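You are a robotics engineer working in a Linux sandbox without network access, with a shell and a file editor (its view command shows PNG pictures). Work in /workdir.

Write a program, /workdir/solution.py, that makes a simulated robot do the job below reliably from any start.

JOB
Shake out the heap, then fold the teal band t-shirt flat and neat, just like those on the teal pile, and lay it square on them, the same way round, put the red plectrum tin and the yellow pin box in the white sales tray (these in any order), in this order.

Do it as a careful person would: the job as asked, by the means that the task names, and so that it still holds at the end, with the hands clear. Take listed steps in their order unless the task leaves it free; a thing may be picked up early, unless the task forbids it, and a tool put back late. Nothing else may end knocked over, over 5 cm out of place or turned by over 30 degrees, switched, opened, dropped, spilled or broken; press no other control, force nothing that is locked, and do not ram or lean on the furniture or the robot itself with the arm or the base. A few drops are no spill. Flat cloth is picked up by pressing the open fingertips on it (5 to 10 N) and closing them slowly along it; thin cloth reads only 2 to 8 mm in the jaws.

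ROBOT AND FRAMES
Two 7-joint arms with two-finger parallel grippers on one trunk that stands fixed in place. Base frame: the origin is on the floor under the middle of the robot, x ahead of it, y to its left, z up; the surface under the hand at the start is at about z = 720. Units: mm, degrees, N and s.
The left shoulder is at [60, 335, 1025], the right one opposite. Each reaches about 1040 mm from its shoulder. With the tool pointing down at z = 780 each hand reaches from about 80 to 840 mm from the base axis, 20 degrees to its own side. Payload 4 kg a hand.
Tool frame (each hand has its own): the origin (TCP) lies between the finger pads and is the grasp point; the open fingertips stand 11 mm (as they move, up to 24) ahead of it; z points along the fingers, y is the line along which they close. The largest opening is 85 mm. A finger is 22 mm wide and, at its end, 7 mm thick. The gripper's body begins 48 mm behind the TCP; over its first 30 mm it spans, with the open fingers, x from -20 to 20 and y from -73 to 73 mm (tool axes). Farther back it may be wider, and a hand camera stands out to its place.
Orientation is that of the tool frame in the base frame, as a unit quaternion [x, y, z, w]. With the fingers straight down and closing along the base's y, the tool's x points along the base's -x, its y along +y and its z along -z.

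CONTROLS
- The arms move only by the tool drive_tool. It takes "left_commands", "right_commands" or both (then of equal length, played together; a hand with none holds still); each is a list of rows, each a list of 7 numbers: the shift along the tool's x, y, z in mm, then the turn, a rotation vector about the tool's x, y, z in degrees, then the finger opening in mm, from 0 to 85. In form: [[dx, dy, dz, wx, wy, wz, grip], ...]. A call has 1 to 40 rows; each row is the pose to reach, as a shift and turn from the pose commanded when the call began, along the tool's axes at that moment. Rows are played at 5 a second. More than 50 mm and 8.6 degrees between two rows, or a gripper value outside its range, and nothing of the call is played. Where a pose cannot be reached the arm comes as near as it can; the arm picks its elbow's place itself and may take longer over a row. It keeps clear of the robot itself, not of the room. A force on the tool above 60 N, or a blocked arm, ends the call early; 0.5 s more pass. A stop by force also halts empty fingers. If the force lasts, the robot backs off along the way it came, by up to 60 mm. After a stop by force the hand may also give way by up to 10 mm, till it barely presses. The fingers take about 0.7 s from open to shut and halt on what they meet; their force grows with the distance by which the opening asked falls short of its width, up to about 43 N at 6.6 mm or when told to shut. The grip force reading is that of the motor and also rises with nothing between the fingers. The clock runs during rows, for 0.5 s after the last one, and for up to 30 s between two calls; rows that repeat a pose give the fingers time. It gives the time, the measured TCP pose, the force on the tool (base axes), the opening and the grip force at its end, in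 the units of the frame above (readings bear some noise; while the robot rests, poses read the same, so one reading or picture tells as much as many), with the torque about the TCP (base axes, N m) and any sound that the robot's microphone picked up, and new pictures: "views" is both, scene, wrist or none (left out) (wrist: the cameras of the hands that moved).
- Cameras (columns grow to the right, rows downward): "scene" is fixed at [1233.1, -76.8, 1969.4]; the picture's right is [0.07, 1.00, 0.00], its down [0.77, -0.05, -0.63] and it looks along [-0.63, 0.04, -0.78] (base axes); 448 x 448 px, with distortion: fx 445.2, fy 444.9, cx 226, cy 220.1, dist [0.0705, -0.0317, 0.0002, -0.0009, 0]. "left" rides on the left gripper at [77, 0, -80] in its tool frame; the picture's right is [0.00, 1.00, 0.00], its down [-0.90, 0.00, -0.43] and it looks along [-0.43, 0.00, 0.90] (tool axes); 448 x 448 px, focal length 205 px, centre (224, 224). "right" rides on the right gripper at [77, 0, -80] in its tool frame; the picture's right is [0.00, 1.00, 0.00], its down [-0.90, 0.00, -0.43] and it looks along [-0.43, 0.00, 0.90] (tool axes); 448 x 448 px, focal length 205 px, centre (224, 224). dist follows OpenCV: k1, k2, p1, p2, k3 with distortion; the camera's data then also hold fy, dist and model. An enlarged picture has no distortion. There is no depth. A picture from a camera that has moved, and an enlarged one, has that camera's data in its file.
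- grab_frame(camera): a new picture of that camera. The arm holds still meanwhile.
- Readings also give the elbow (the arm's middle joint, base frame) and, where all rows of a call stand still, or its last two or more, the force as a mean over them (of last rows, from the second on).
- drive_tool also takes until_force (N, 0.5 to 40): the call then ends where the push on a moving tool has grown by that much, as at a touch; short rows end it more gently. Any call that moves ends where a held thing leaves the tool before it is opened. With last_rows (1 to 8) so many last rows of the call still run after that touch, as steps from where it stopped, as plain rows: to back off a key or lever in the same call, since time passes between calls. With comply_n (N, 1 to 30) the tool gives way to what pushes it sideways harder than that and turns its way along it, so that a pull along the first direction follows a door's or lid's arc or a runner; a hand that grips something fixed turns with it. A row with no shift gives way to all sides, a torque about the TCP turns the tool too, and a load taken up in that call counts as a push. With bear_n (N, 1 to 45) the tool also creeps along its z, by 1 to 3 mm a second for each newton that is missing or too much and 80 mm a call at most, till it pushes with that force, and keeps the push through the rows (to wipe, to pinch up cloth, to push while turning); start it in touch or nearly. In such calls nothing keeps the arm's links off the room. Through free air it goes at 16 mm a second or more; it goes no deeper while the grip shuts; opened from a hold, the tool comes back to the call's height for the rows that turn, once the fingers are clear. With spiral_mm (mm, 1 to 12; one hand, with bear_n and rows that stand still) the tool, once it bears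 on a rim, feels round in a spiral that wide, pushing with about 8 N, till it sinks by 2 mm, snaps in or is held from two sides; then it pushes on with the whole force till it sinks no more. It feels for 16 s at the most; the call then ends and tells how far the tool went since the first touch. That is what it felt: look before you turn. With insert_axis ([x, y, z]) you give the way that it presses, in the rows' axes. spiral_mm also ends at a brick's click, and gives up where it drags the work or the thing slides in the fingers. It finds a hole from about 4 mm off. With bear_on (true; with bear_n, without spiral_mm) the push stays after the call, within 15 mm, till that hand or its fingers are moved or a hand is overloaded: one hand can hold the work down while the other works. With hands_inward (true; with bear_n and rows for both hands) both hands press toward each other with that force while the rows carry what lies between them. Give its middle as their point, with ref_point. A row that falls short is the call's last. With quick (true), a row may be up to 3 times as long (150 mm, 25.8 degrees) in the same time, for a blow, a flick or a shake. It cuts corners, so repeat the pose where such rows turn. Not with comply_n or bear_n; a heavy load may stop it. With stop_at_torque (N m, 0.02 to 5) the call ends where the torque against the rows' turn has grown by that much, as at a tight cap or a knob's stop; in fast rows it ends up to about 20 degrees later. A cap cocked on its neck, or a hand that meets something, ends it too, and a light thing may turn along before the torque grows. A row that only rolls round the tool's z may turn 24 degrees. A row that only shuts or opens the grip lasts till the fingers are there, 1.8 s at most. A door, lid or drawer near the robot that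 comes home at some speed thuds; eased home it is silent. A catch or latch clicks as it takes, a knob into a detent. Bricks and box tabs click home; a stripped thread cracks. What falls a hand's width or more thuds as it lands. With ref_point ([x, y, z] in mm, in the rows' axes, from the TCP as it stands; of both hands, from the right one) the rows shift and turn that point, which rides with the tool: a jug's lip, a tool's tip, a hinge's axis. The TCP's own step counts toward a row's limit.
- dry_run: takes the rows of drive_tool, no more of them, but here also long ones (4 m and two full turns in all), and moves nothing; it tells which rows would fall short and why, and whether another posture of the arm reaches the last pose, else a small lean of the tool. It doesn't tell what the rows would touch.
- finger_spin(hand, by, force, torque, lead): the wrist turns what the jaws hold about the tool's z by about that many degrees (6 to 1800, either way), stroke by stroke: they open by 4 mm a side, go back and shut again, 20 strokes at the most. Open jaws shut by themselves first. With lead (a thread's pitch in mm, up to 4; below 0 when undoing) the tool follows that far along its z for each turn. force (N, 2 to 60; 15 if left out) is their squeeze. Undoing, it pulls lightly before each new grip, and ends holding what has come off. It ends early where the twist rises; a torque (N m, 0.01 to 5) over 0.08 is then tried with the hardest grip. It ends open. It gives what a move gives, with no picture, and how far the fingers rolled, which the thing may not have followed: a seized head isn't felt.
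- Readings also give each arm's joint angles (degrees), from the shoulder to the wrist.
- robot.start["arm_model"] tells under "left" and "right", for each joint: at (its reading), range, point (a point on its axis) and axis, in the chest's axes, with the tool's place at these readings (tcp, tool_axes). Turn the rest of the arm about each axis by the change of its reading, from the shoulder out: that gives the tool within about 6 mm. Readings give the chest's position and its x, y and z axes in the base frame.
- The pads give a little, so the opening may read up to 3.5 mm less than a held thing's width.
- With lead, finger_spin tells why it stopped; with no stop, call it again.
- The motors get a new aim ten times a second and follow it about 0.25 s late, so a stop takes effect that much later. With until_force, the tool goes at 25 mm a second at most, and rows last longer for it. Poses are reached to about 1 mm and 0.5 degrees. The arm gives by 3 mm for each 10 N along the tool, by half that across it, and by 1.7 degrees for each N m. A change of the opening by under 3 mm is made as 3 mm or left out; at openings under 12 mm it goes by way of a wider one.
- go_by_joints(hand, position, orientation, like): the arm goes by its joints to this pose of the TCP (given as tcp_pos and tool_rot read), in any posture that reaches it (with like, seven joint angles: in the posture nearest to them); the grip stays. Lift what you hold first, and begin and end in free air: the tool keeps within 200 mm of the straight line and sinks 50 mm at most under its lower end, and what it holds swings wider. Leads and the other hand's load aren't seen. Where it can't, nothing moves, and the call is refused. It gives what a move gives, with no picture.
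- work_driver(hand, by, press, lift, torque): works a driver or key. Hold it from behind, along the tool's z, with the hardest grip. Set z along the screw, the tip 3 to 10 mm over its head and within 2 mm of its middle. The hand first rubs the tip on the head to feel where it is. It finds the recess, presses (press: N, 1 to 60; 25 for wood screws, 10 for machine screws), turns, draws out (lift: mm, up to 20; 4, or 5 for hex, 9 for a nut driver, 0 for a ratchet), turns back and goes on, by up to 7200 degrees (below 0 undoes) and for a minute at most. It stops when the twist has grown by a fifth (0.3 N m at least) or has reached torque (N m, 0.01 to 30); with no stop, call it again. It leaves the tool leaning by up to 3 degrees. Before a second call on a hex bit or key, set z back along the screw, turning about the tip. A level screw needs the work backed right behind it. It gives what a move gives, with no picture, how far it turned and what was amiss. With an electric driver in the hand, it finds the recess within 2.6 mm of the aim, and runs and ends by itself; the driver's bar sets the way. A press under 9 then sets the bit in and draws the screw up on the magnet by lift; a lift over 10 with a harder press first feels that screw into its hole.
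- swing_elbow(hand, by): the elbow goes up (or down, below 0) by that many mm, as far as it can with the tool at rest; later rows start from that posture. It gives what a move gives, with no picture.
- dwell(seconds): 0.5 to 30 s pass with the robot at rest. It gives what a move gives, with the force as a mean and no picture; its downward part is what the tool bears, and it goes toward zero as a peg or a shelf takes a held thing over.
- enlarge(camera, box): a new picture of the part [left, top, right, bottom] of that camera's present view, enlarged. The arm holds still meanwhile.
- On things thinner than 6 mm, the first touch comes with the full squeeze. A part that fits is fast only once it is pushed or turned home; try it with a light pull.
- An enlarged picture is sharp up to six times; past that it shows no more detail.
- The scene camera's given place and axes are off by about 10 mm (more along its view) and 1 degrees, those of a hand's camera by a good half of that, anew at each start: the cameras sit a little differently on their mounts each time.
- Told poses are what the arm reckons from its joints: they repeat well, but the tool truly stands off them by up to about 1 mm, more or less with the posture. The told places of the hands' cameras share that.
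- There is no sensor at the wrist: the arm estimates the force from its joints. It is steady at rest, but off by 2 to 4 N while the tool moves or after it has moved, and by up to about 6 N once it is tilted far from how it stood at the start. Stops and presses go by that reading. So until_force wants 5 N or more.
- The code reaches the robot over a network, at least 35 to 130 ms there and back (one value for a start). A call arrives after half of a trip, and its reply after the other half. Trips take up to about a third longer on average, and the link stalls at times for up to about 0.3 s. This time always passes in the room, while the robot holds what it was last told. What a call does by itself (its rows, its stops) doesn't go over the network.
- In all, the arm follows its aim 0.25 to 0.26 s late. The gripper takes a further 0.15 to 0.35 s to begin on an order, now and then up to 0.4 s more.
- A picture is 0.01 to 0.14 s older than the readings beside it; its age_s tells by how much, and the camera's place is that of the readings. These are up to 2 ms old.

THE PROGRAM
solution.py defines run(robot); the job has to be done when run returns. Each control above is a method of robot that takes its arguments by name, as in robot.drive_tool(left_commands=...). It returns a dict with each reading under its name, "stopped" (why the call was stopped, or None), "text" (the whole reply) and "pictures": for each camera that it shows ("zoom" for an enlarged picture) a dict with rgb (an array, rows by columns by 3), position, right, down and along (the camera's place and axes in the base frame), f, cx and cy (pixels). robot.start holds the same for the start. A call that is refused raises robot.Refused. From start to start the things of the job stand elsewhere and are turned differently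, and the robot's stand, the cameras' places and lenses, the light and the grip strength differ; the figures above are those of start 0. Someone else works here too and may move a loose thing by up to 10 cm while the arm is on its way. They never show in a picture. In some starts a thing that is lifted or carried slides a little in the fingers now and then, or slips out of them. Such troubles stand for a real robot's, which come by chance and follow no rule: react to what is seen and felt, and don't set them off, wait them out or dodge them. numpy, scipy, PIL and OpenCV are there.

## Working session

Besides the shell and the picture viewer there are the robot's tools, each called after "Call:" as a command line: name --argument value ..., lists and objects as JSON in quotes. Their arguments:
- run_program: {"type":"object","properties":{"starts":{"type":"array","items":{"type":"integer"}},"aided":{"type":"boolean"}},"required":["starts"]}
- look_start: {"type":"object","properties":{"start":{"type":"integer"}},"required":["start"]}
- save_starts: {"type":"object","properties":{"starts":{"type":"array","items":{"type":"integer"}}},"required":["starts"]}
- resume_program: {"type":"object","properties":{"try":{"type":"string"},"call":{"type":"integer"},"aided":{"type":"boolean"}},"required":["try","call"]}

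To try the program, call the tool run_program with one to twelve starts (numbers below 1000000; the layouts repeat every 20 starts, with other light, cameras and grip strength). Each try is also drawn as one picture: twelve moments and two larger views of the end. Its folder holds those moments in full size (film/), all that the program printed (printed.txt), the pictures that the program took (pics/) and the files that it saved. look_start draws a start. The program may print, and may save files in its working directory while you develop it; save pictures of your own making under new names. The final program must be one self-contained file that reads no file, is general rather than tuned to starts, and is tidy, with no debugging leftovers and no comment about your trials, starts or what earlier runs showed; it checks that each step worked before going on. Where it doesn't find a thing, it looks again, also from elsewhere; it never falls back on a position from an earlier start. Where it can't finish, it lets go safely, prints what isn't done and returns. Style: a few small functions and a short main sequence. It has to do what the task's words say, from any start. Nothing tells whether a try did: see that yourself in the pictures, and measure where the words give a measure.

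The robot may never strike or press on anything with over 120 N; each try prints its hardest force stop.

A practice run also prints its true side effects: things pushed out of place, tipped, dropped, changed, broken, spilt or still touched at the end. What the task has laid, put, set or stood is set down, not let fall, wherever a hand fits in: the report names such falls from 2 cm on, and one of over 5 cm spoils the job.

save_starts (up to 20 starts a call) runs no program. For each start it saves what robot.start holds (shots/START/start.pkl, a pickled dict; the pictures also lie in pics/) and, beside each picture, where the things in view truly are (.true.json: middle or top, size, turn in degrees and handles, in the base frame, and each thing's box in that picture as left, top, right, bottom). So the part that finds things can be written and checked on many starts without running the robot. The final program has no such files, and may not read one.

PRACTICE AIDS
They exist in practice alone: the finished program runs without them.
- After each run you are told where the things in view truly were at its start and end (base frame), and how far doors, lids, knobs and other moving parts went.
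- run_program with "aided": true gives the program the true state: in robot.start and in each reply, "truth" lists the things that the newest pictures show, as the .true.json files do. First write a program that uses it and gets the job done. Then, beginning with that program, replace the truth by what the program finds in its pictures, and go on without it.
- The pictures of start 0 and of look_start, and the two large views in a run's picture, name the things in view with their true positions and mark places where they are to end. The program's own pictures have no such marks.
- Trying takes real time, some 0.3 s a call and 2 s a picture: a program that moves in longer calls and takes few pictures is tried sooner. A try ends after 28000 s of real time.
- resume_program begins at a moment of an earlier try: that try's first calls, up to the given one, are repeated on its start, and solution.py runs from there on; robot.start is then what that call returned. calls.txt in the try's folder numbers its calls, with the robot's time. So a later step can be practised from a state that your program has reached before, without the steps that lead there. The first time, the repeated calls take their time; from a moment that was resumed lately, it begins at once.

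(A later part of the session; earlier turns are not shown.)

View /workdir/v/b.png

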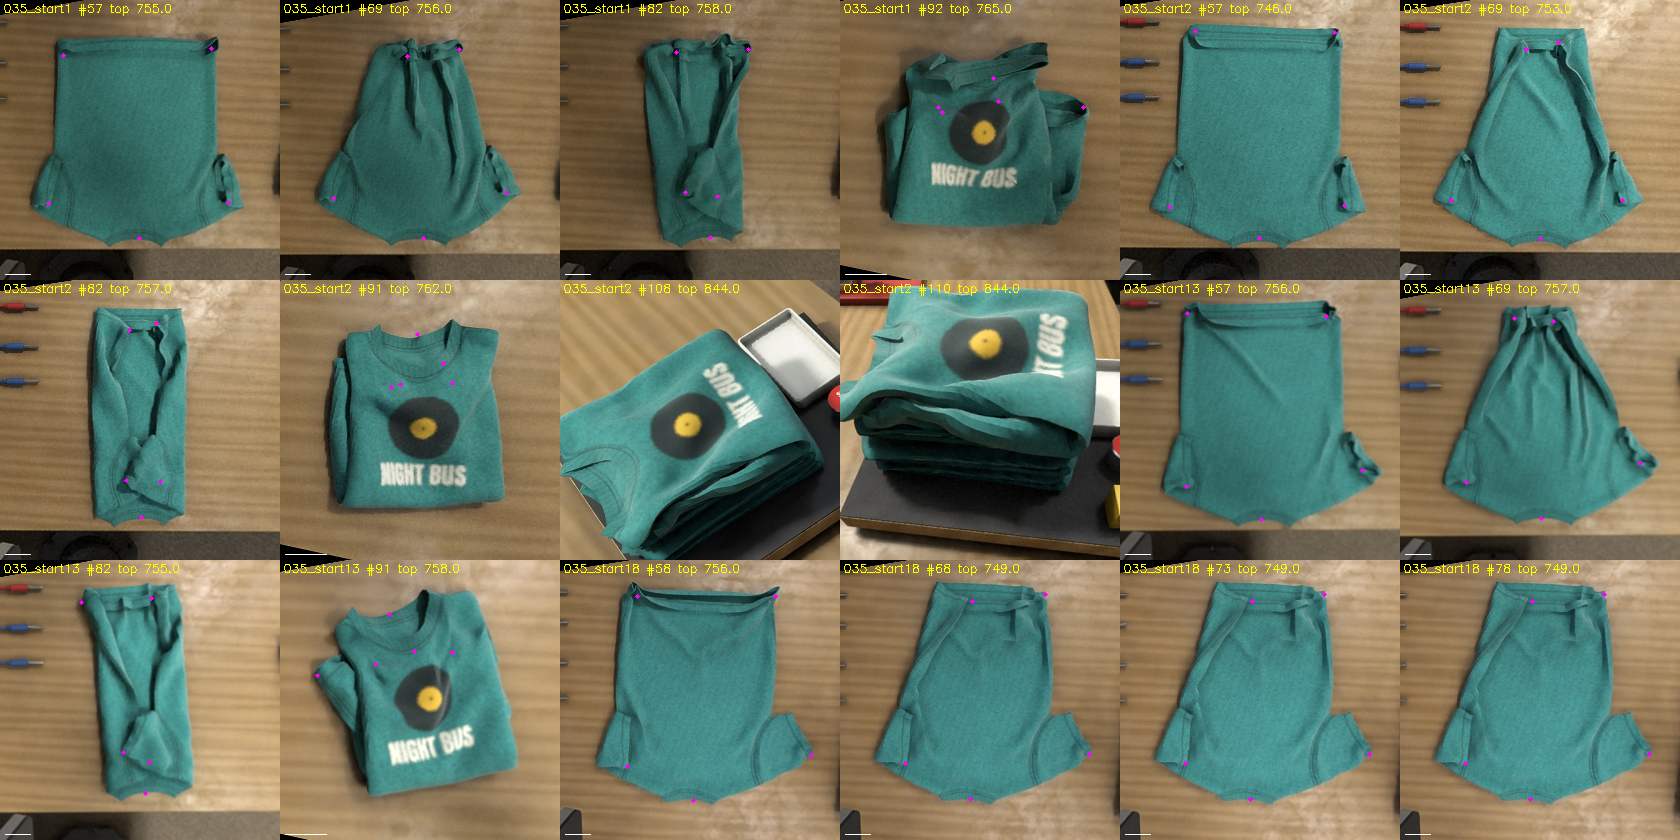

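```bash
cd /workdir && ls dev && wc -l dev/*.py && cat dev/build.sh && cat dev/motion.py
```

```text
_p.py
_state.py
build.sh
calib.py
cloth.py
dbg.py
dry.py
dry2.py
e1.py
e2.py
e3.py
e4.py
e5.py
e6.py
e7.py
e8.py
e9.py
fake.py
film.py
lefts.sh
lg.py
lib0.py
maps.py
mont.py
motion.py
off.py
old
ortho.py
pm.py
shape.py
show.py
state.py
steps.py
survey1.py
survey2.py
survey3.py
t1.py
t10.py
t2.py
t3.py
t4.py
t5.py
t6.py
t7.py
t8.py
t9.py
things.py
vis.py
vision.py
     1 dev/_p.py
     1 dev/_state.py
    41 dev/calib.py
   402 dev/cloth.py
   100 dev/dbg.py
    66 dev/dry.py
    17 dev/dry2.py
    14 dev/e1.py
     6 dev/e2.py
    39 dev/e3.py
    86 dev/e4.py
    27 dev/e5.py
    24 dev/e6.py
    13 dev/e7.py
    34 dev/e8.py
    23 dev/e9.py
    35 dev/fake.py
     6 dev/film.py
    10 dev/lg.py
    70 dev/lib0.py
    13 dev/maps.py
    14 dev/mont.py
   167 dev/motion.py
    15 dev/off.py
    13 dev/ortho.py
     8 dev/pm.py
    99 dev/shape.py
    24 dev/show.py
     2 dev/state.py
   199 dev/steps.py
    16 dev/survey1.py
    38 dev/survey2.py
    92 dev/survey3.py
    13 dev/t1.py
    15 dev/t10.py
    10 dev/t2.py
    13 dev/t3.py
    27 dev/t4.py
     7 dev/t5.py
    19 dev/t6.py
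    12 dev/t7.py
    10 dev/t8.py
    14 dev/t9.py
    57 dev/things.py
    22 dev/vis.py
   127 dev/vision.py
  2061 total
cd /workdir/dev; cat motion.py vision.py calib.py survey1.py survey2.py survey3.py shape.py cloth.py things.py steps.py $* > ../solution.py
from itertools import combinations, product

import cv2
import numpy as np
from scipy import ndimage, optimize
from scipy.spatial.transform import Rotation

HANDS = ("left", "right")
SIDE = {"left": 1, "right": -1}
OTHER = {"left": "right", "right": "left"}
UPPER_ARM, FOREARM, HAND_LENGTH = 421.0, 314.0, 334.0
TIPS = np.array([0.0, 0.0, 24.0])
LONGEST_REACH = 712.0
TABLE_GUESS = 720.0


class Trouble(Exception):
    """A step did not work."""


def unit(v):
    v = np.asarray(v, float)
    return v / max(np.linalg.norm(v), 1e-9)


def heading(degrees):
    return np.array([np.cos(np.radians(degrees)), np.sin(np.radians(degrees))])


def bearing(v):
    return float(np.degrees(np.arctan2(v[1], v[0])))


def wrap(degrees):
    return (degrees + 180.0) % 360.0 - 180.0


def leftward(v):
    return np.array([-v[1], v[0]])


def at(xy, z):
    return np.array([xy[0], xy[1], z], float)


def tool_rotation(yaw, lean):
    """Fingers down, turned by yaw, then leaning so that they point toward lean (degrees, as a level vector)."""
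    return (Rotation.from_rotvec([lean[1], -lean[0], 0], degrees=True)
            * Rotation.from_euler("yz", [180, yaw], degrees=True))


def finger_axis(lean):
    angle = np.radians(np.hypot(*lean))
    return at(unit(lean) * np.sin(angle), -np.cos(angle))


class Pose:
    """The place of the shut fingertips, yaw, lean and opening. What is None is kept; the lean is then chosen by reach."""

    def __init__(self, place=None, yaw=None, lean=None, grip=None, step=110.0):
        self.place, self.yaw, self.lean, self.grip, self.step = place, yaw, lean, grip, step


class Arms:
    """Moves both hands through poses given in the base frame."""

    def __init__(self, robot):
        self.robot, self.reading = robot, dict(robot.start)
        model, pictures = robot.start["arm_model"], robot.start["pictures"]
        self.lens = {h: dict(focal=pictures[h]["f"], middle=np.array([pictures[h]["cx"], pictures[h]["cy"]]),
                             size=len(pictures[h]["rgb"])) for h in HANDS}
        chest, axes = np.array(self.reading["chest position"]), np.array(self.reading["chest axes"])
        self.shoulder = {h: chest + np.array(model[h]["point"][1]) @ axes for h in HANDS}
        self.grip = {h: 85.0 if self.opening(h) > 15 else 0.0 for h in HANDS}

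    def opening(self, hand):
        return self.reading[hand + "_opening"]

    def rotation(self, hand):
        return Rotation.from_quat(self.reading[hand + "_tool_rot"])

    def place(self, hand):
        return self.reading[hand + "_tcp_pos"] + self.rotation(hand).apply(TIPS)

    def outward(self, hand, place):
        return unit(np.asarray(place)[:2] - self.shoulder[hand][:2])

    def pose(self, hand):
        rotation = self.rotation(hand)
        z = rotation.apply([0, 0, 1])
        lean = unit(z[:2]) * np.degrees(np.arccos(np.clip(-z[2], -1, 1)))
        yaw = bearing((rotation.inv() * tool_rotation(0, lean)).apply([1, 0, 0]))
        middle = bearing(self.outward(hand, self.place(hand))) + SIDE[hand] * (180 - self.reading[hand + "_joint angles"][6])
        return Pose(self.place(hand), middle + wrap(yaw - middle), lean, self.grip[hand])

    def easy_yaw(self, hand, place, closing=None):
        """The yaw that has the camera on the far side and, if given, the fingers closing along that level line."""
        middle = bearing(self.outward(hand, place)) + SIDE[hand] * 180
        return middle if closing is None else middle + (bearing(closing) - 90 - middle + 90) % 180 - 90

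    def reaches(self, hand, place, lean):
        axis = finger_axis(lean)
        arm = place - HAND_LENGTH * axis - self.shoulder[hand]
        span = np.linalg.norm(arm)
        if not 280 < span < LONGEST_REACH:
            return False
        elbow_gain = np.arccos((span ** 2 + FOREARM ** 2 - UPPER_ARM ** 2) / (2 * span * FOREARM))
        return np.degrees(np.arccos(arm @ axis / span) - 0.5 * elbow_gain) < 106

    def least_lean(self, hand, place, way=None, lean=(0, 0), most=100):
        """The lean, with as little added along way as brings place into reach; None if none does."""
        way = self.outward(hand, place) if way is None else way
        for extra in sorted(range(-min(most, 30), most + 1), key=abs):
            if self.reaches(hand, place, lean + extra * way):
                return lean + extra * way
        return None

    def complete(self, hand, goal, before):
        place = before.place if goal.place is None else np.asarray(goal.place, float)
        lean = goal.lean if goal.lean is not None else before.lean if goal.place is None else np.zeros(2)
        leans = (self.least_lean(hand, place, lean=share * np.asarray(lean, float), most=most) for share, most in ((1, 45), (0.5, 45), (0, 100)))
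        lean = next((found for found in leans if found is not None), None)
        if lean is None:
            raise Trouble(f"the {hand} hand does not reach {place.round()}")
        return Pose(place, before.yaw if goal.yaw is None else goal.yaw, lean,
                    before.grip if goal.grip is None else goal.grip, goal.step)

    def between(self, hand, a, b, share):
        place, lean = a.place + share * (b.place - a.place), a.lean + share * (b.lean - a.lean)
        eased = self.least_lean(hand, place, lean=lean)
        return Pose(place, a.yaw + share * (b.yaw - a.yaw), lean if eased is None else eased, b.grip)

    def move(self, goals, turn=20.0, **options):
        """Takes each hand through its list of poses, both in step."""
        now = {h: self.pose(h) for h in goals}
        paths = {h: [] for h in goals}
        for k in range(max(map(len, goals.values()))):
            aim = {h: self.complete(h, g[k] if k < len(g) else Pose(), now[h]) for h, g in goals.items()}
            count = int(np.ceil(max(max(np.linalg.norm(aim[h].place - now[h].place) / aim[h].step, 1,
                                        np.hypot(aim[h].yaw - now[h].yaw, np.linalg.norm(aim[h].lean - now[h].lean)) / turn)
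                                    for h in goals)))
            for h in goals:
                paths[h] += [self.between(h, now[h], aim[h], (i + 1) / count) for i in range(count)]
            now = aim
        return self.play(paths, **options)

    def play(self, paths, **options):
        if not any(k in options for k in ("bear_n", "until_force")):
            options["quick"] = True
        for first in range(0, max(map(len, paths.values())), 40):
            rows = {}
            for hand, path in paths.items():
                back, origin = self.rotation(hand).inv(), self.reading[hand + "_tcp_pos"]
                part = path[first:first + 40]
                rows[hand + "_commands"] = [[*back.apply(p.place - TIPS[2] * finger_axis(p.lean) - origin).tolist(),
                                             *(back * tool_rotation(p.yaw, p.lean)).as_rotvec(degrees=True).tolist(),
                                             float(p.grip)] for p in part]
                self.grip[hand] = part[-1].grip
            reply = self.robot.drive_tool(views="none", **rows, **options)
            self.reading.update(reply)
            if reply["stopped"] and "until_force" not in options:
                raise Trouble(reply["stopped"])
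        if options.get("quick"):
            for hand, path in paths.items():
                if np.linalg.norm(self.place(hand) - path[-1].place) > 15:
                    raise Trouble(f"the {hand} hand fell short of {path[-1].place.round()}")
        return reply
```

```bash
cd /workdir && cat dev/cloth.py
```

```text
# ---------------------------------------------------------------- handling cloth

PINCH_WIDTH = 36.0
SIZE_PLAY = 18.0
NOWHERE = np.zeros(2)


class Job:
    """What the steps share: arms, cameras, the table, the places to work on it and the latest sight of the shirt."""

    def __init__(self, arms):
        self.arms, self.eyes = arms, Eyes(arms)
        self.bench, self.heap, near = survey(arms, self.eyes, arms.robot.start["pictures"])
        self.heap_hand = max(HANDS, key=lambda h: SIDE[h] * (self.heap - near) @ self.bench.left)
        self.pile = Pile(self, OTHER[self.heap_hand], near)
        self.landing = work_place(arms, self.bench, [(0, 170), (120, 170), (250, 170), (255, 205), (295, 230), (335, 250), (350, 210)],
                                  [(20, 140), (320, 215)])
        self.work = work_place(arms, self.bench, [(30, 130), (85, 250), (130, 235), (170, 200), (250, 160), (340, 160), (420, 160)],
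                               [(30, 76), (410, 140)])
        self.outline = None

    def look(self, middle=None, radius=340, hands=HANDS, height=3):
        middle = self.work.spot(200, 0) if middle is None else middle
        views = look_down(self.eyes, self.bench.above(middle, 0), self.bench.left, radius, hands)
        try:
            self.outline = Outline(views, self.bench, middle, height)
        except Trouble:
            self.outline = Outline([self.eyes.whole(h) for h in hands], self.bench, middle, height)
        return self.outline

    def rest(self, hand):
        return [Pose(self.arms.place(hand) + [0, 0, 60]), rest_pose(self.arms, hand, self.bench.above(self.bench.origin, 0))]


def work_place(arms, bench, rim, grips):
    """The frame that leaves a shape with this half rim the most room and has its grips within easy reach."""
    rim = np.vstack([rim, np.multiply(rim, [1, -1])])

    def cost(frame):
        places = frame.spot(*rim.T)
        crowding = np.maximum(0, 45 - bench.lookup(bench.gaps, places)) * (1 + 2 * bench.lookup(bench.board, places))
        spans = np.array([np.linalg.norm(frame.spot(*np.multiply(grips, [1, SIDE[h]]).T) - arms.shoulder[h][:2], axis=1) for h in HANDS])
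        return (np.sqrt(np.mean(crowding ** 2)) + 0.15 * max(0, spans.max() - 720) + 0.5 * max(0, 320 - spans.min())
                + 0.02 * bench.depth(frame.origin))

    return min((Frame(bench.spot(depth, side), bench.ahead) for depth in range(30, 200, 15) for side in range(-150, 151, 10)), key=cost)


def move_both(arms, *stages):
    arms.move({h: [stage[h] for stage in stages] for h in HANDS})


def pinch_pose(job, hand, place, closing, width=PINCH_WIDTH, slant=0):
    """The pose on the table that closes most nearly along that line, leans least beyond slant and keeps clear of things."""
    arms, choices = job.arms, []
    for turn in range(-120, 121, 5):
        yaw = arms.easy_yaw(hand, place, closing) + turn
        lean = arms.least_lean(hand, job.bench.above(place, 0), -heading(yaw), -slant * heading(yaw), 62 - slant)
        if lean is not None:
            fingers = job.bench.clearance([place + way * (width / 2 + 8) * heading(yaw + 90) for way in (-1, 0, 1)])
            camera = job.bench.lookup(job.bench.board, np.array([place - 80 * heading(yaw)]))[0]
            cost = abs((turn + 90) % 180 - 90) + 0.7 * np.hypot(*lean) + 4 * max(0, 20 - fingers) + 60 * camera + 0.01 * abs(turn)
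            choices.append((cost, Pose(job.bench.above(place, tip_drop(lean)), yaw, lean, width)))
    if not choices:
        raise Trouble(f"the {hand} hand does not reach the cloth")
    return min(choices, key=lambda choice: choice[0])[1]


def pinch(job, poses, thickness=3.0, holding=(), inward=None):
    """Presses the open fingertips on the cloth and closes them slowly along it; the finger toward inward stays put."""
    arms = job.arms
    goals = {h: [Pose(p.place + [0, 0, rise], p.yaw, p.lean, p.grip) for rise in (70, thickness)] for h, p in poses.items()}
    arms.move({**{h: job.rest(h) for h in HANDS if h not in holding}, **goals})
    press = dict(bear_n=8, insert_axis=unit(sum(arms.rotation(h).inv().apply([0, 0, -1]) for h in poses)).tolist())
    for _ in range(3):
        reply = arms.play({h: [arms.pose(h)] * 3 for h in poses}, **press)
        if min(reply[h + "_ft_force"][2] for h in poses) > 3:
            break
    paths = {}
    for hand in poses:
        p = arms.pose(hand)
        closing = heading(p.yaw + 90)
        shift = closing * (0 if inward is None else closing @ inward[hand]) / 2
        openings = [*np.linspace(p.grip, 13, 6)[1:], 0, 0, 0, 0]
        gone = [0, *(p.grip - np.array(openings[:5])), p.grip - 8, p.grip - 4, p.grip - 4]
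        paths[hand] = [Pose(p.place + at(k % 2 * heading(p.yaw) + gone[k] * shift, 0), p.yaw, p.lean, opening)
                       for k, opening in enumerate(openings)]
    arms.play(paths, **press)
    check_hold(arms, poses)


def pinch_tips(job, tips, holding=()):
    pinch(job, {h: pinch_pose(job, h, corner + 18 * inward, leftward(inward)) for h, (corner, inward) in tips.items()}, 6, holding)


def check_hold(arms, hands):
    for hand in hands:
        if arms.opening(hand) < 0.8:
            raise Trouble(f"the {hand} hand holds no cloth")


def let_go(job, ways, width=PINCH_WIDTH):
    """Opens the hands and strokes each along its way, then draws it up."""
    goals = {}
    for hand, way in ways.items():
        p = job.arms.pose(hand)
        goals[hand] = [Pose(grip=width), Pose(), Pose(), Pose(p.place + at(way, 0), None, p.lean, step=12),
                       Pose(p.place + at(way, 75), None, p.lean, step=40)]
    job.arms.move(goals)


def retry(job, step, times=3):
    """Runs a step that begins with a pinch, again after a fresh look if the fingers come up empty."""
    for left in reversed(range(times)):
        try:
            return step()
        except Trouble:
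            if not left:
                raise
            set_down(job)
            job.look()


def set_down(job):
    """Lowers any cloth in the hands onto the table's free part, lets it go and lifts the hands."""
    arms, bench = job.arms, job.bench
    aloft = [h for h in HANDS if arms.grip[h] == 0 and arms.opening(h) > 0.8 and arms.place(h)[2] > bench.z + 80]
    if aloft:
        places = {h: job.work.spot(150, SIDE[h] * 130) for h in aloft}
        arms.move({h: [Pose(at(p, arms.place(h)[2]), step=60), Pose(bench.above(p, 50), step=60)] for h, p in places.items()})
    arms.move({h: [Pose(grip=50), Pose(), Pose(), Pose(arms.place(h) + [0, 0, 70], step=40)] for h in HANDS})


# ---------------------------------------------------------------- shaking out

def shake(job, hands, way):
    rests = {h: job.arms.pose(h) for h in hands}
    job.arms.move({h: [Pose(p.place + share * np.asarray(way), None, p.lean) for share in (1, 1, -1, -1, 1, 1, -1, -1, 0, 0)]
                   for h, p in rests.items()})
    check_hold(job.arms, hands)


def take_heap(job):
    """Takes hold of the heap's top, a little lower each time the fingers come up empty."""
    arms, hand = job.arms, job.heap_hand
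    for height in (60, 40, 20, 20):
        job.heap = job.look(job.heap, 200, [hand], 45).points.mean(axis=0)
        place = job.bench.above(job.heap, height)
        arms.move({hand: [Pose(place + [0, 0, 90], grip=50), Pose(place)] + [Pose(place - [0, 0, k], grip=0) for k in range(1, 6)]})
        if arms.opening(hand) > 0.8:
            return
    take_side(job)


def take_side(job):
    """Takes hold of the shirt where it reaches farthest toward the heap's side of the table."""
    way = SIDE[job.heap_hand] * job.bench.left - 0.3 * job.bench.ahead
    job.look(job.outline.points.mean(axis=0))
    retry(job, lambda: pinch_tips(job, {job.heap_hand: job.outline.tip(lambda points: points @ way)}))


def string_out(job, length, taker):
    """Lifts the shirt by one hand, shakes it and draws it out along the table; the taker then pinches the trailing tip."""
    arms, bench, hand = job.arms, job.bench, job.heap_hand
    middle = Frame(bench.spot(135, (job.landing.origin - bench.origin) @ bench.left + 70 * SIDE[hand]), bench.ahead)
    start, end = (middle.spot(0, way * SIDE[hand] * (length / 2 - 20)) for way in (-1, 1))
    lifted = bench.above(start + 0.15 * (end - start), length + 20)
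    arms.move({hand: [Pose(arms.place(hand) + [0, 0, 0.4 * length], step=60), Pose(lifted, arms.easy_yaw(hand, lifted), step=80)],
               OTHER[hand]: job.rest(OTHER[hand])})
    shake(job, [hand], [0, 0, 35])
    arms.move({hand: [Pose(at(lifted, bench.z + 0.85 * length), step=60), Pose(bench.above(end, 25), arms.easy_yaw(hand, end), step=60)]})
    check_hold(arms, [hand])
    if taker == hand:
        let_go(job, {hand: NOWHERE})
    outline = job.look(start + 0.2 * (end - start), 230, [taker], 8)
    pinch_tips(job, {taker: outline.tip(lambda points: np.linalg.norm(points - end, axis=1))}, holding=[hand])


def spread(job):
    """Lifts the shirt stretched between both hands, shakes it and draws it onto the table, away from the robot."""
    arms, bench = job.arms, job.bench
    half = 0.49 * np.linalg.norm(arms.place("left")[:2] - arms.place("right")[:2])

    def both(along, height):
        places = {h: bench.above(job.landing.spot(along, SIDE[h] * half), height) for h in HANDS}
        return {h: Pose(p, arms.easy_yaw(h, p, bench.left), -15 * SIDE[h] * bench.left, step=60) for h, p in places.items()}

    move_both(arms, {h: Pose(arms.place(h) + [0, 0, 150], step=50) for h in HANDS}, both(20, 400))
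    shake(job, HANDS, at(45 * bench.ahead, 0))
    move_both(arms, both(-50, 330), both(370, 60))
    check_hold(arms, HANDS)
    let_go(job, {h: NOWHERE for h in HANDS})


def spread_by(job, tips):
    pinch_tips(job, dict(zip(HANDS, sorted(tips, key=lambda tip: -tip[0] @ job.bench.left))))
    spread(job)


def lay_from_hem(job, hem):
    """Lifts the shirt by the corners of its hem, shakes it and draws it onto the table over the near edge, its other face up."""
    arms, bench, poses = job.arms, job.bench, {}
    for hand in HANDS:
        corner, _ = job.outline.tip(lambda points: hem.local(points) @ [-1, SIDE[hand]] - 1000 * (hem.local(points)[:, 0] > 120))
        poses[hand] = pinch_pose(job, hand, corner + 15 * hem.axis - 16 * SIDE[hand] * hem.left, hem.left, slant=58)
    pinch(job, poses)
    line = arms.place("left")[:2] - arms.place("right")[:2]
    half, turn = np.linalg.norm(line) / 2 + 3, wrap(bearing(job.work.left) - bearing(line))
    edge = -bench.depth(job.work.origin)
    near = max(edge - 60, 245 - job.work.origin @ bench.ahead)
    low = 240 if near < edge - 20 else 400

    def both(along, height, step=60):
        return {h: Pose(bench.above(job.work.spot(along, SIDE[h] * half), height), poses[h].yaw + turn, step=step) for h in HANDS}

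    move_both(arms, {h: Pose(arms.place(h) + at(60 * hem.axis, 120), None, poses[h].lean, step=50) for h in HANDS}, both(120, 480))
    shake(job, HANDS, [0, 0, 30])
    move_both(arms, both(near, 480, 40), *[both(near, 480)] * 2, both(near, low, 50), both(near + 180, 0.55 * low, 40),
              both(330, 60, 40), both(380, 40, 25))
    check_hold(arms, HANDS)
    let_go(job, {h: NOWHERE for h in HANDS})


def farthest(job, frame, hand, side, along):
    """That distance along the frame, or less if the hand would not reach so far."""
    while np.linalg.norm(frame.spot(along, SIDE[hand] * side) - job.arms.shoulder[hand][:2]) > 978:
        along -= 3
    return along


def wipe_hem(job, frame, crease):
    """Scoops a turned-back hem over with the spread fingertips."""
    goals = {}
    for hand in HANDS:
        last = farthest(job, frame, hand, 115, crease + 35)
        end = pinch_pose(job, hand, frame.spot(last, 115 * SIDE[hand]), frame.left, 50)
        goals[hand] = [Pose(end.place + at(min(0, crease + along - last) * frame.axis, rise), end.yaw, end.lean, end.grip, step)
                       for along, rise, step in ((-62, 60, 110), (-62, 2, 30), (-25, 2, 15), (-5, 18, 12), (15, 18, 12), (35, 8, 12), (35, 60, 30))]
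    job.arms.move(goals)


def lies_flat(outline, frame):
    """Whether the outline nowhere falls much short of the flat shirt's at collar, sides and hem."""
    spots = np.array([(-1, 0), (-8, 40), (0, 60), (15, 94), *[(a, HALF_WIDTH) for a in (190, 260, 330)], *[(HEM - 10, b) for b in (0, 50, 100)]])
    return outline.depth_in(frame.spot(*np.vstack([spots, spots * [1, -1]]).T)).min() > -14


def shake_out(job, length):
    """From a hold by one hand: works along to two opposite tips of the shirt and spreads it between them."""
    string_out(job, length, job.heap_hand)
    string_out(job, 540, OTHER[job.heap_hand])
    spread(job)


def lay_flat(job):
    """Lays the spread shirt flat on its print, collar toward the robot. Gives its frame."""
    bench = job.bench
    for _ in range(8):
        outline = job.look()
        likeness, hem = max((outline.hem(way * bench.ahead) for way in (1, -1)), key=lambda fit: fit[0])
        if likeness < 0.91:
            near = outline.tip(lambda points: -bench.depth(points))
            spread_by(job, (near, outline.tip(lambda points: np.linalg.norm(points - near[0], axis=1))))
        elif hem.axis @ bench.ahead > 0:
            lay_from_hem(job, hem)
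        elif outline.print_shows:
            raise Trouble("the shirt lies print up")
        elif lies_flat(outline, frame := outline.shirt_frame(hem)):
            return frame
        elif 340 < frame.local(hem.origin)[0] < HEM - 12:
            wipe_hem(job, frame, frame.local(hem.origin)[0])
        else:
            spread_by(job, [outline.tip(lambda points: frame.local(points) @ [-0.5, side]) for side in (1, -1)])
    raise Trouble("the shirt would not lie flat")


# ---------------------------------------------------------------- folding

def turn_over(job, targets, rise, tilt=0):
    """Carries pinched edges in an arc to their targets, and strokes them flat in letting go."""
    arms, goals, ways = job.arms, {}, {}
    for hand, target in targets.items():
        p = arms.pose(hand)
        travel = target - p.place
        ways[hand] = unit(travel[:2])
        goals[hand] = [Pose(p.place + at(travel[:2] * (1 - np.cos(a)) / 2, rise * np.sin(a) + travel[2] * np.sin(a / 2)),
                            p.yaw, p.lean - tilt * a / np.pi * ways[hand], step=40) for a in np.linspace(0, np.pi, 9)[1:]]
    arms.move(goals)
    check_hold(arms, targets)
    let_go(job, {h: 30 * way for h, way in ways.items()}, 24)


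def pinch_sides(job, frame, places):
    """Pinches the shirt's side edges at these places, or further in where things lie close. Gives where, in the frame."""
    poses = {}
    for hand, place in places.items():
        outward = SIDE[hand] * frame.left
        while job.bench.clearance(place + 12 * outward) < 18 and (place - frame.origin) @ outward > 150:
            place = place - 5 * outward
        poses[hand] = pinch_pose(job, hand, place - 14 * outward, outward)
    pinch(job, poses, 6, inward={h: -SIDE[h] * frame.left for h in places})
    return {h: frame.local(job.arms.place(h)) * [1, SIDE[h]] for h in places}


def fold_corners(job, frame, half, hands):
    """Folds the sides in at the hem."""
    places = {h: job.outline.edge(frame.spot(farthest(job, frame, h, 30, 390), 0), SIDE[h] * frame.left) for h in hands}
    for hand, (along, side) in pinch_sides(job, frame, places).items():
        turn_over(job, {hand: job.bench.above(frame.spot(along - 5, SIDE[hand] * (2 * half - side + 18)), 20)}, 35)
        job.arms.move({hand: job.rest(hand)})


def fold_sleeves(job, frame, half, hands):
    """Draws the sleeves out straight and folds them in."""
    tips = {h: job.outline.tip(lambda points: frame.local(points) @ [0, SIDE[h]])[0] for h in hands}
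    held = {h: (along, max(side, 185)) for h, (along, side) in pinch_sides(job, frame, tips).items()}
    job.arms.move({h: [Pose(job.arms.place(h) + [0, 0, 15]), Pose(job.bench.above(frame.spot(along, SIDE[h] * (side + 8)), 20), step=15)]
                   for h, (along, side) in held.items()})
    check_hold(job.arms, hands)
    for hand, (along, side) in held.items():
        turn_over(job, {hand: job.bench.above(frame.spot(along - 20, SIDE[hand] * (2 * half - side)), 25)}, 85)
        job.arms.move({hand: job.rest(hand)})


def fold_sides(job, frame, half):
    """Folds both sides in, at the hem and then at the sleeves, again where they are seen to lie out still."""
    for step, along, limit in ((fold_corners, 390, 130), (fold_sleeves, 120, 145)):
        hands = HANDS
        for _ in range(3):
            try:
                step(job, frame, half, hands)
            except Trouble as trouble:
                print(f"Trying again, as {trouble}.")
                set_down(job)
            outline = job.look(height=10)
            if not (hands := [h for h in HANDS if outline.reach(frame, along, SIDE[h]) > limit]):
                break
        else:
            raise Trouble("the sides would not stay folded")


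def fold_in_half(job, frame, length):
    """Folds the collar over onto the hem, after drawing the strip nearer if that is far off."""
    arms, outline, poses = job.arms, job.outline, {}
    ends = [np.mean([outline.edge(frame.spot(along, 0), side * frame.left) for side in (1, -1)], axis=0) for along in (60, 380)]
    strip = Frame(ends[0], ends[1] - ends[0])
    for hand in HANDS:
        place = outline.edge(strip.spot(0, SIDE[hand] * 76), -strip.axis) + 14 * strip.axis
        lean = -15 * SIDE[hand] * strip.left
        poses[hand] = Pose(job.bench.above(place, tip_drop(lean)), bearing(strip.axis) + SIDE[hand] * 270, lean, 40)
    pinch(job, poses, 6, inward={h: strip.axis for h in HANDS})
    span = max(np.linalg.norm(strip.spot(HEM - 60, SIDE[h] * 150) - arms.shoulder[h][:2]) for h in HANDS)
    pull = max(0, min(span - 660, 140, strip.origin @ strip.axis - 330))
    arms.move({h: [Pose(arms.place(h) - at(pull * strip.axis, -6), p.yaw, p.lean, step=25)] for h, p in poses.items()})
    held = {h: strip.local(arms.place(h)) for h in HANDS}
    end = np.mean([along for along, _ in held.values()]) + 2 * (length - 15)
    turn_over(job, {h: job.bench.above(strip.spot(end, side + 6 * SIDE[h]), 24) for h, (_, side) in held.items()}, 65, 20)
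    return Frame(strip.spot(end + 45 - length / 2, 0), strip.axis)


def find_packet(job, guess):
    """The frame and size of the folded shirt."""
    return box_round(job.look(guess.origin, 200, height=14).points, guess.axis)


def fold(job, frame):
    """Folds the flat shirt to the size of those on the pile. Gives its frame and size."""
    length, width = job.pile.size
    fold_sides(job, frame, width / 2 - 4)
    packet, size = find_packet(job, retry(job, lambda: fold_in_half(job, frame, length), 2))
    print(f"The folded shirt measures {size[0]:.0f} x {size[1]:.0f} mm, those on the pile {length:.0f} x {width:.0f} mm.")
    if np.abs(size - job.pile.size).max() > SIZE_PLAY or not job.outline.print_shows:
        raise Trouble("the folded shirt is not like those on the pile")
    return packet, size


def carry(job, packet, size, goal, top):
    """Takes the folded shirt by both sides near the collar and lays it down at goal, folded edge first."""
    arms, along, fold, width, poses = job.arms, size[0] / 2 - 70, -size[0] / 2, size[1] / 2 - 44, {}
    for hand in HANDS:
        lean = -15 * SIDE[hand] * packet.left + 10 * packet.axis
        place = packet.spot(along, SIDE[hand] * (52 + width / 2))
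        poses[hand] = Pose(job.bench.above(place, tip_drop(lean)), bearing(packet.axis) + 180 * SIDE[hand], lean, width)
    pinch(job, poses, 10, inward={h: -SIDE[h] * packet.left for h in HANDS})
    half, hang = np.linalg.norm(arms.place("left") - arms.place("right")) / 2 + 3, along - fold

    def both(frame, along, z, pitch, step=30):
        pitch = min(pitch, np.degrees(np.arcsin(np.clip((frame.spot(along, 0) @ frame.axis - 170) / HAND_LENGTH, 0, 1))))
        return {h: Pose(at(frame.spot(along, SIDE[h] * half), z), bearing(frame.axis) + 180 * SIDE[h],
                        pitch * frame.axis - 15 * SIDE[h] * frame.left, step=step) for h in HANDS}

    high = top + hang + 45
    move_both(arms, *[both(packet, fold + hang * np.cos(a), job.bench.z + 12 + (hang - 10) * np.sin(a), 10 + 25 * a)
                      for a in np.radians([20, 45, 70, 90])],
              both(packet, fold, high, 50), both(goal, fold + 5, high, 50, 45), *[both(goal, fold + 5, high, 50)] * 2)
    check_hold(arms, HANDS)
    move_both(arms, *[both(goal, fold + 5 + (hang - 5) * np.sin(a), top + 14 + (hang - 20) * np.cos(a) ** 1.3, 50 - 18 * a, 20)
                      for a in np.radians([0, 15, 35, 60, 89])])
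    check_hold(arms, HANDS)
    let_go(job, {h: at(30 * SIDE[h] * goal.left, 0)[:2] for h in HANDS}, 26)
```

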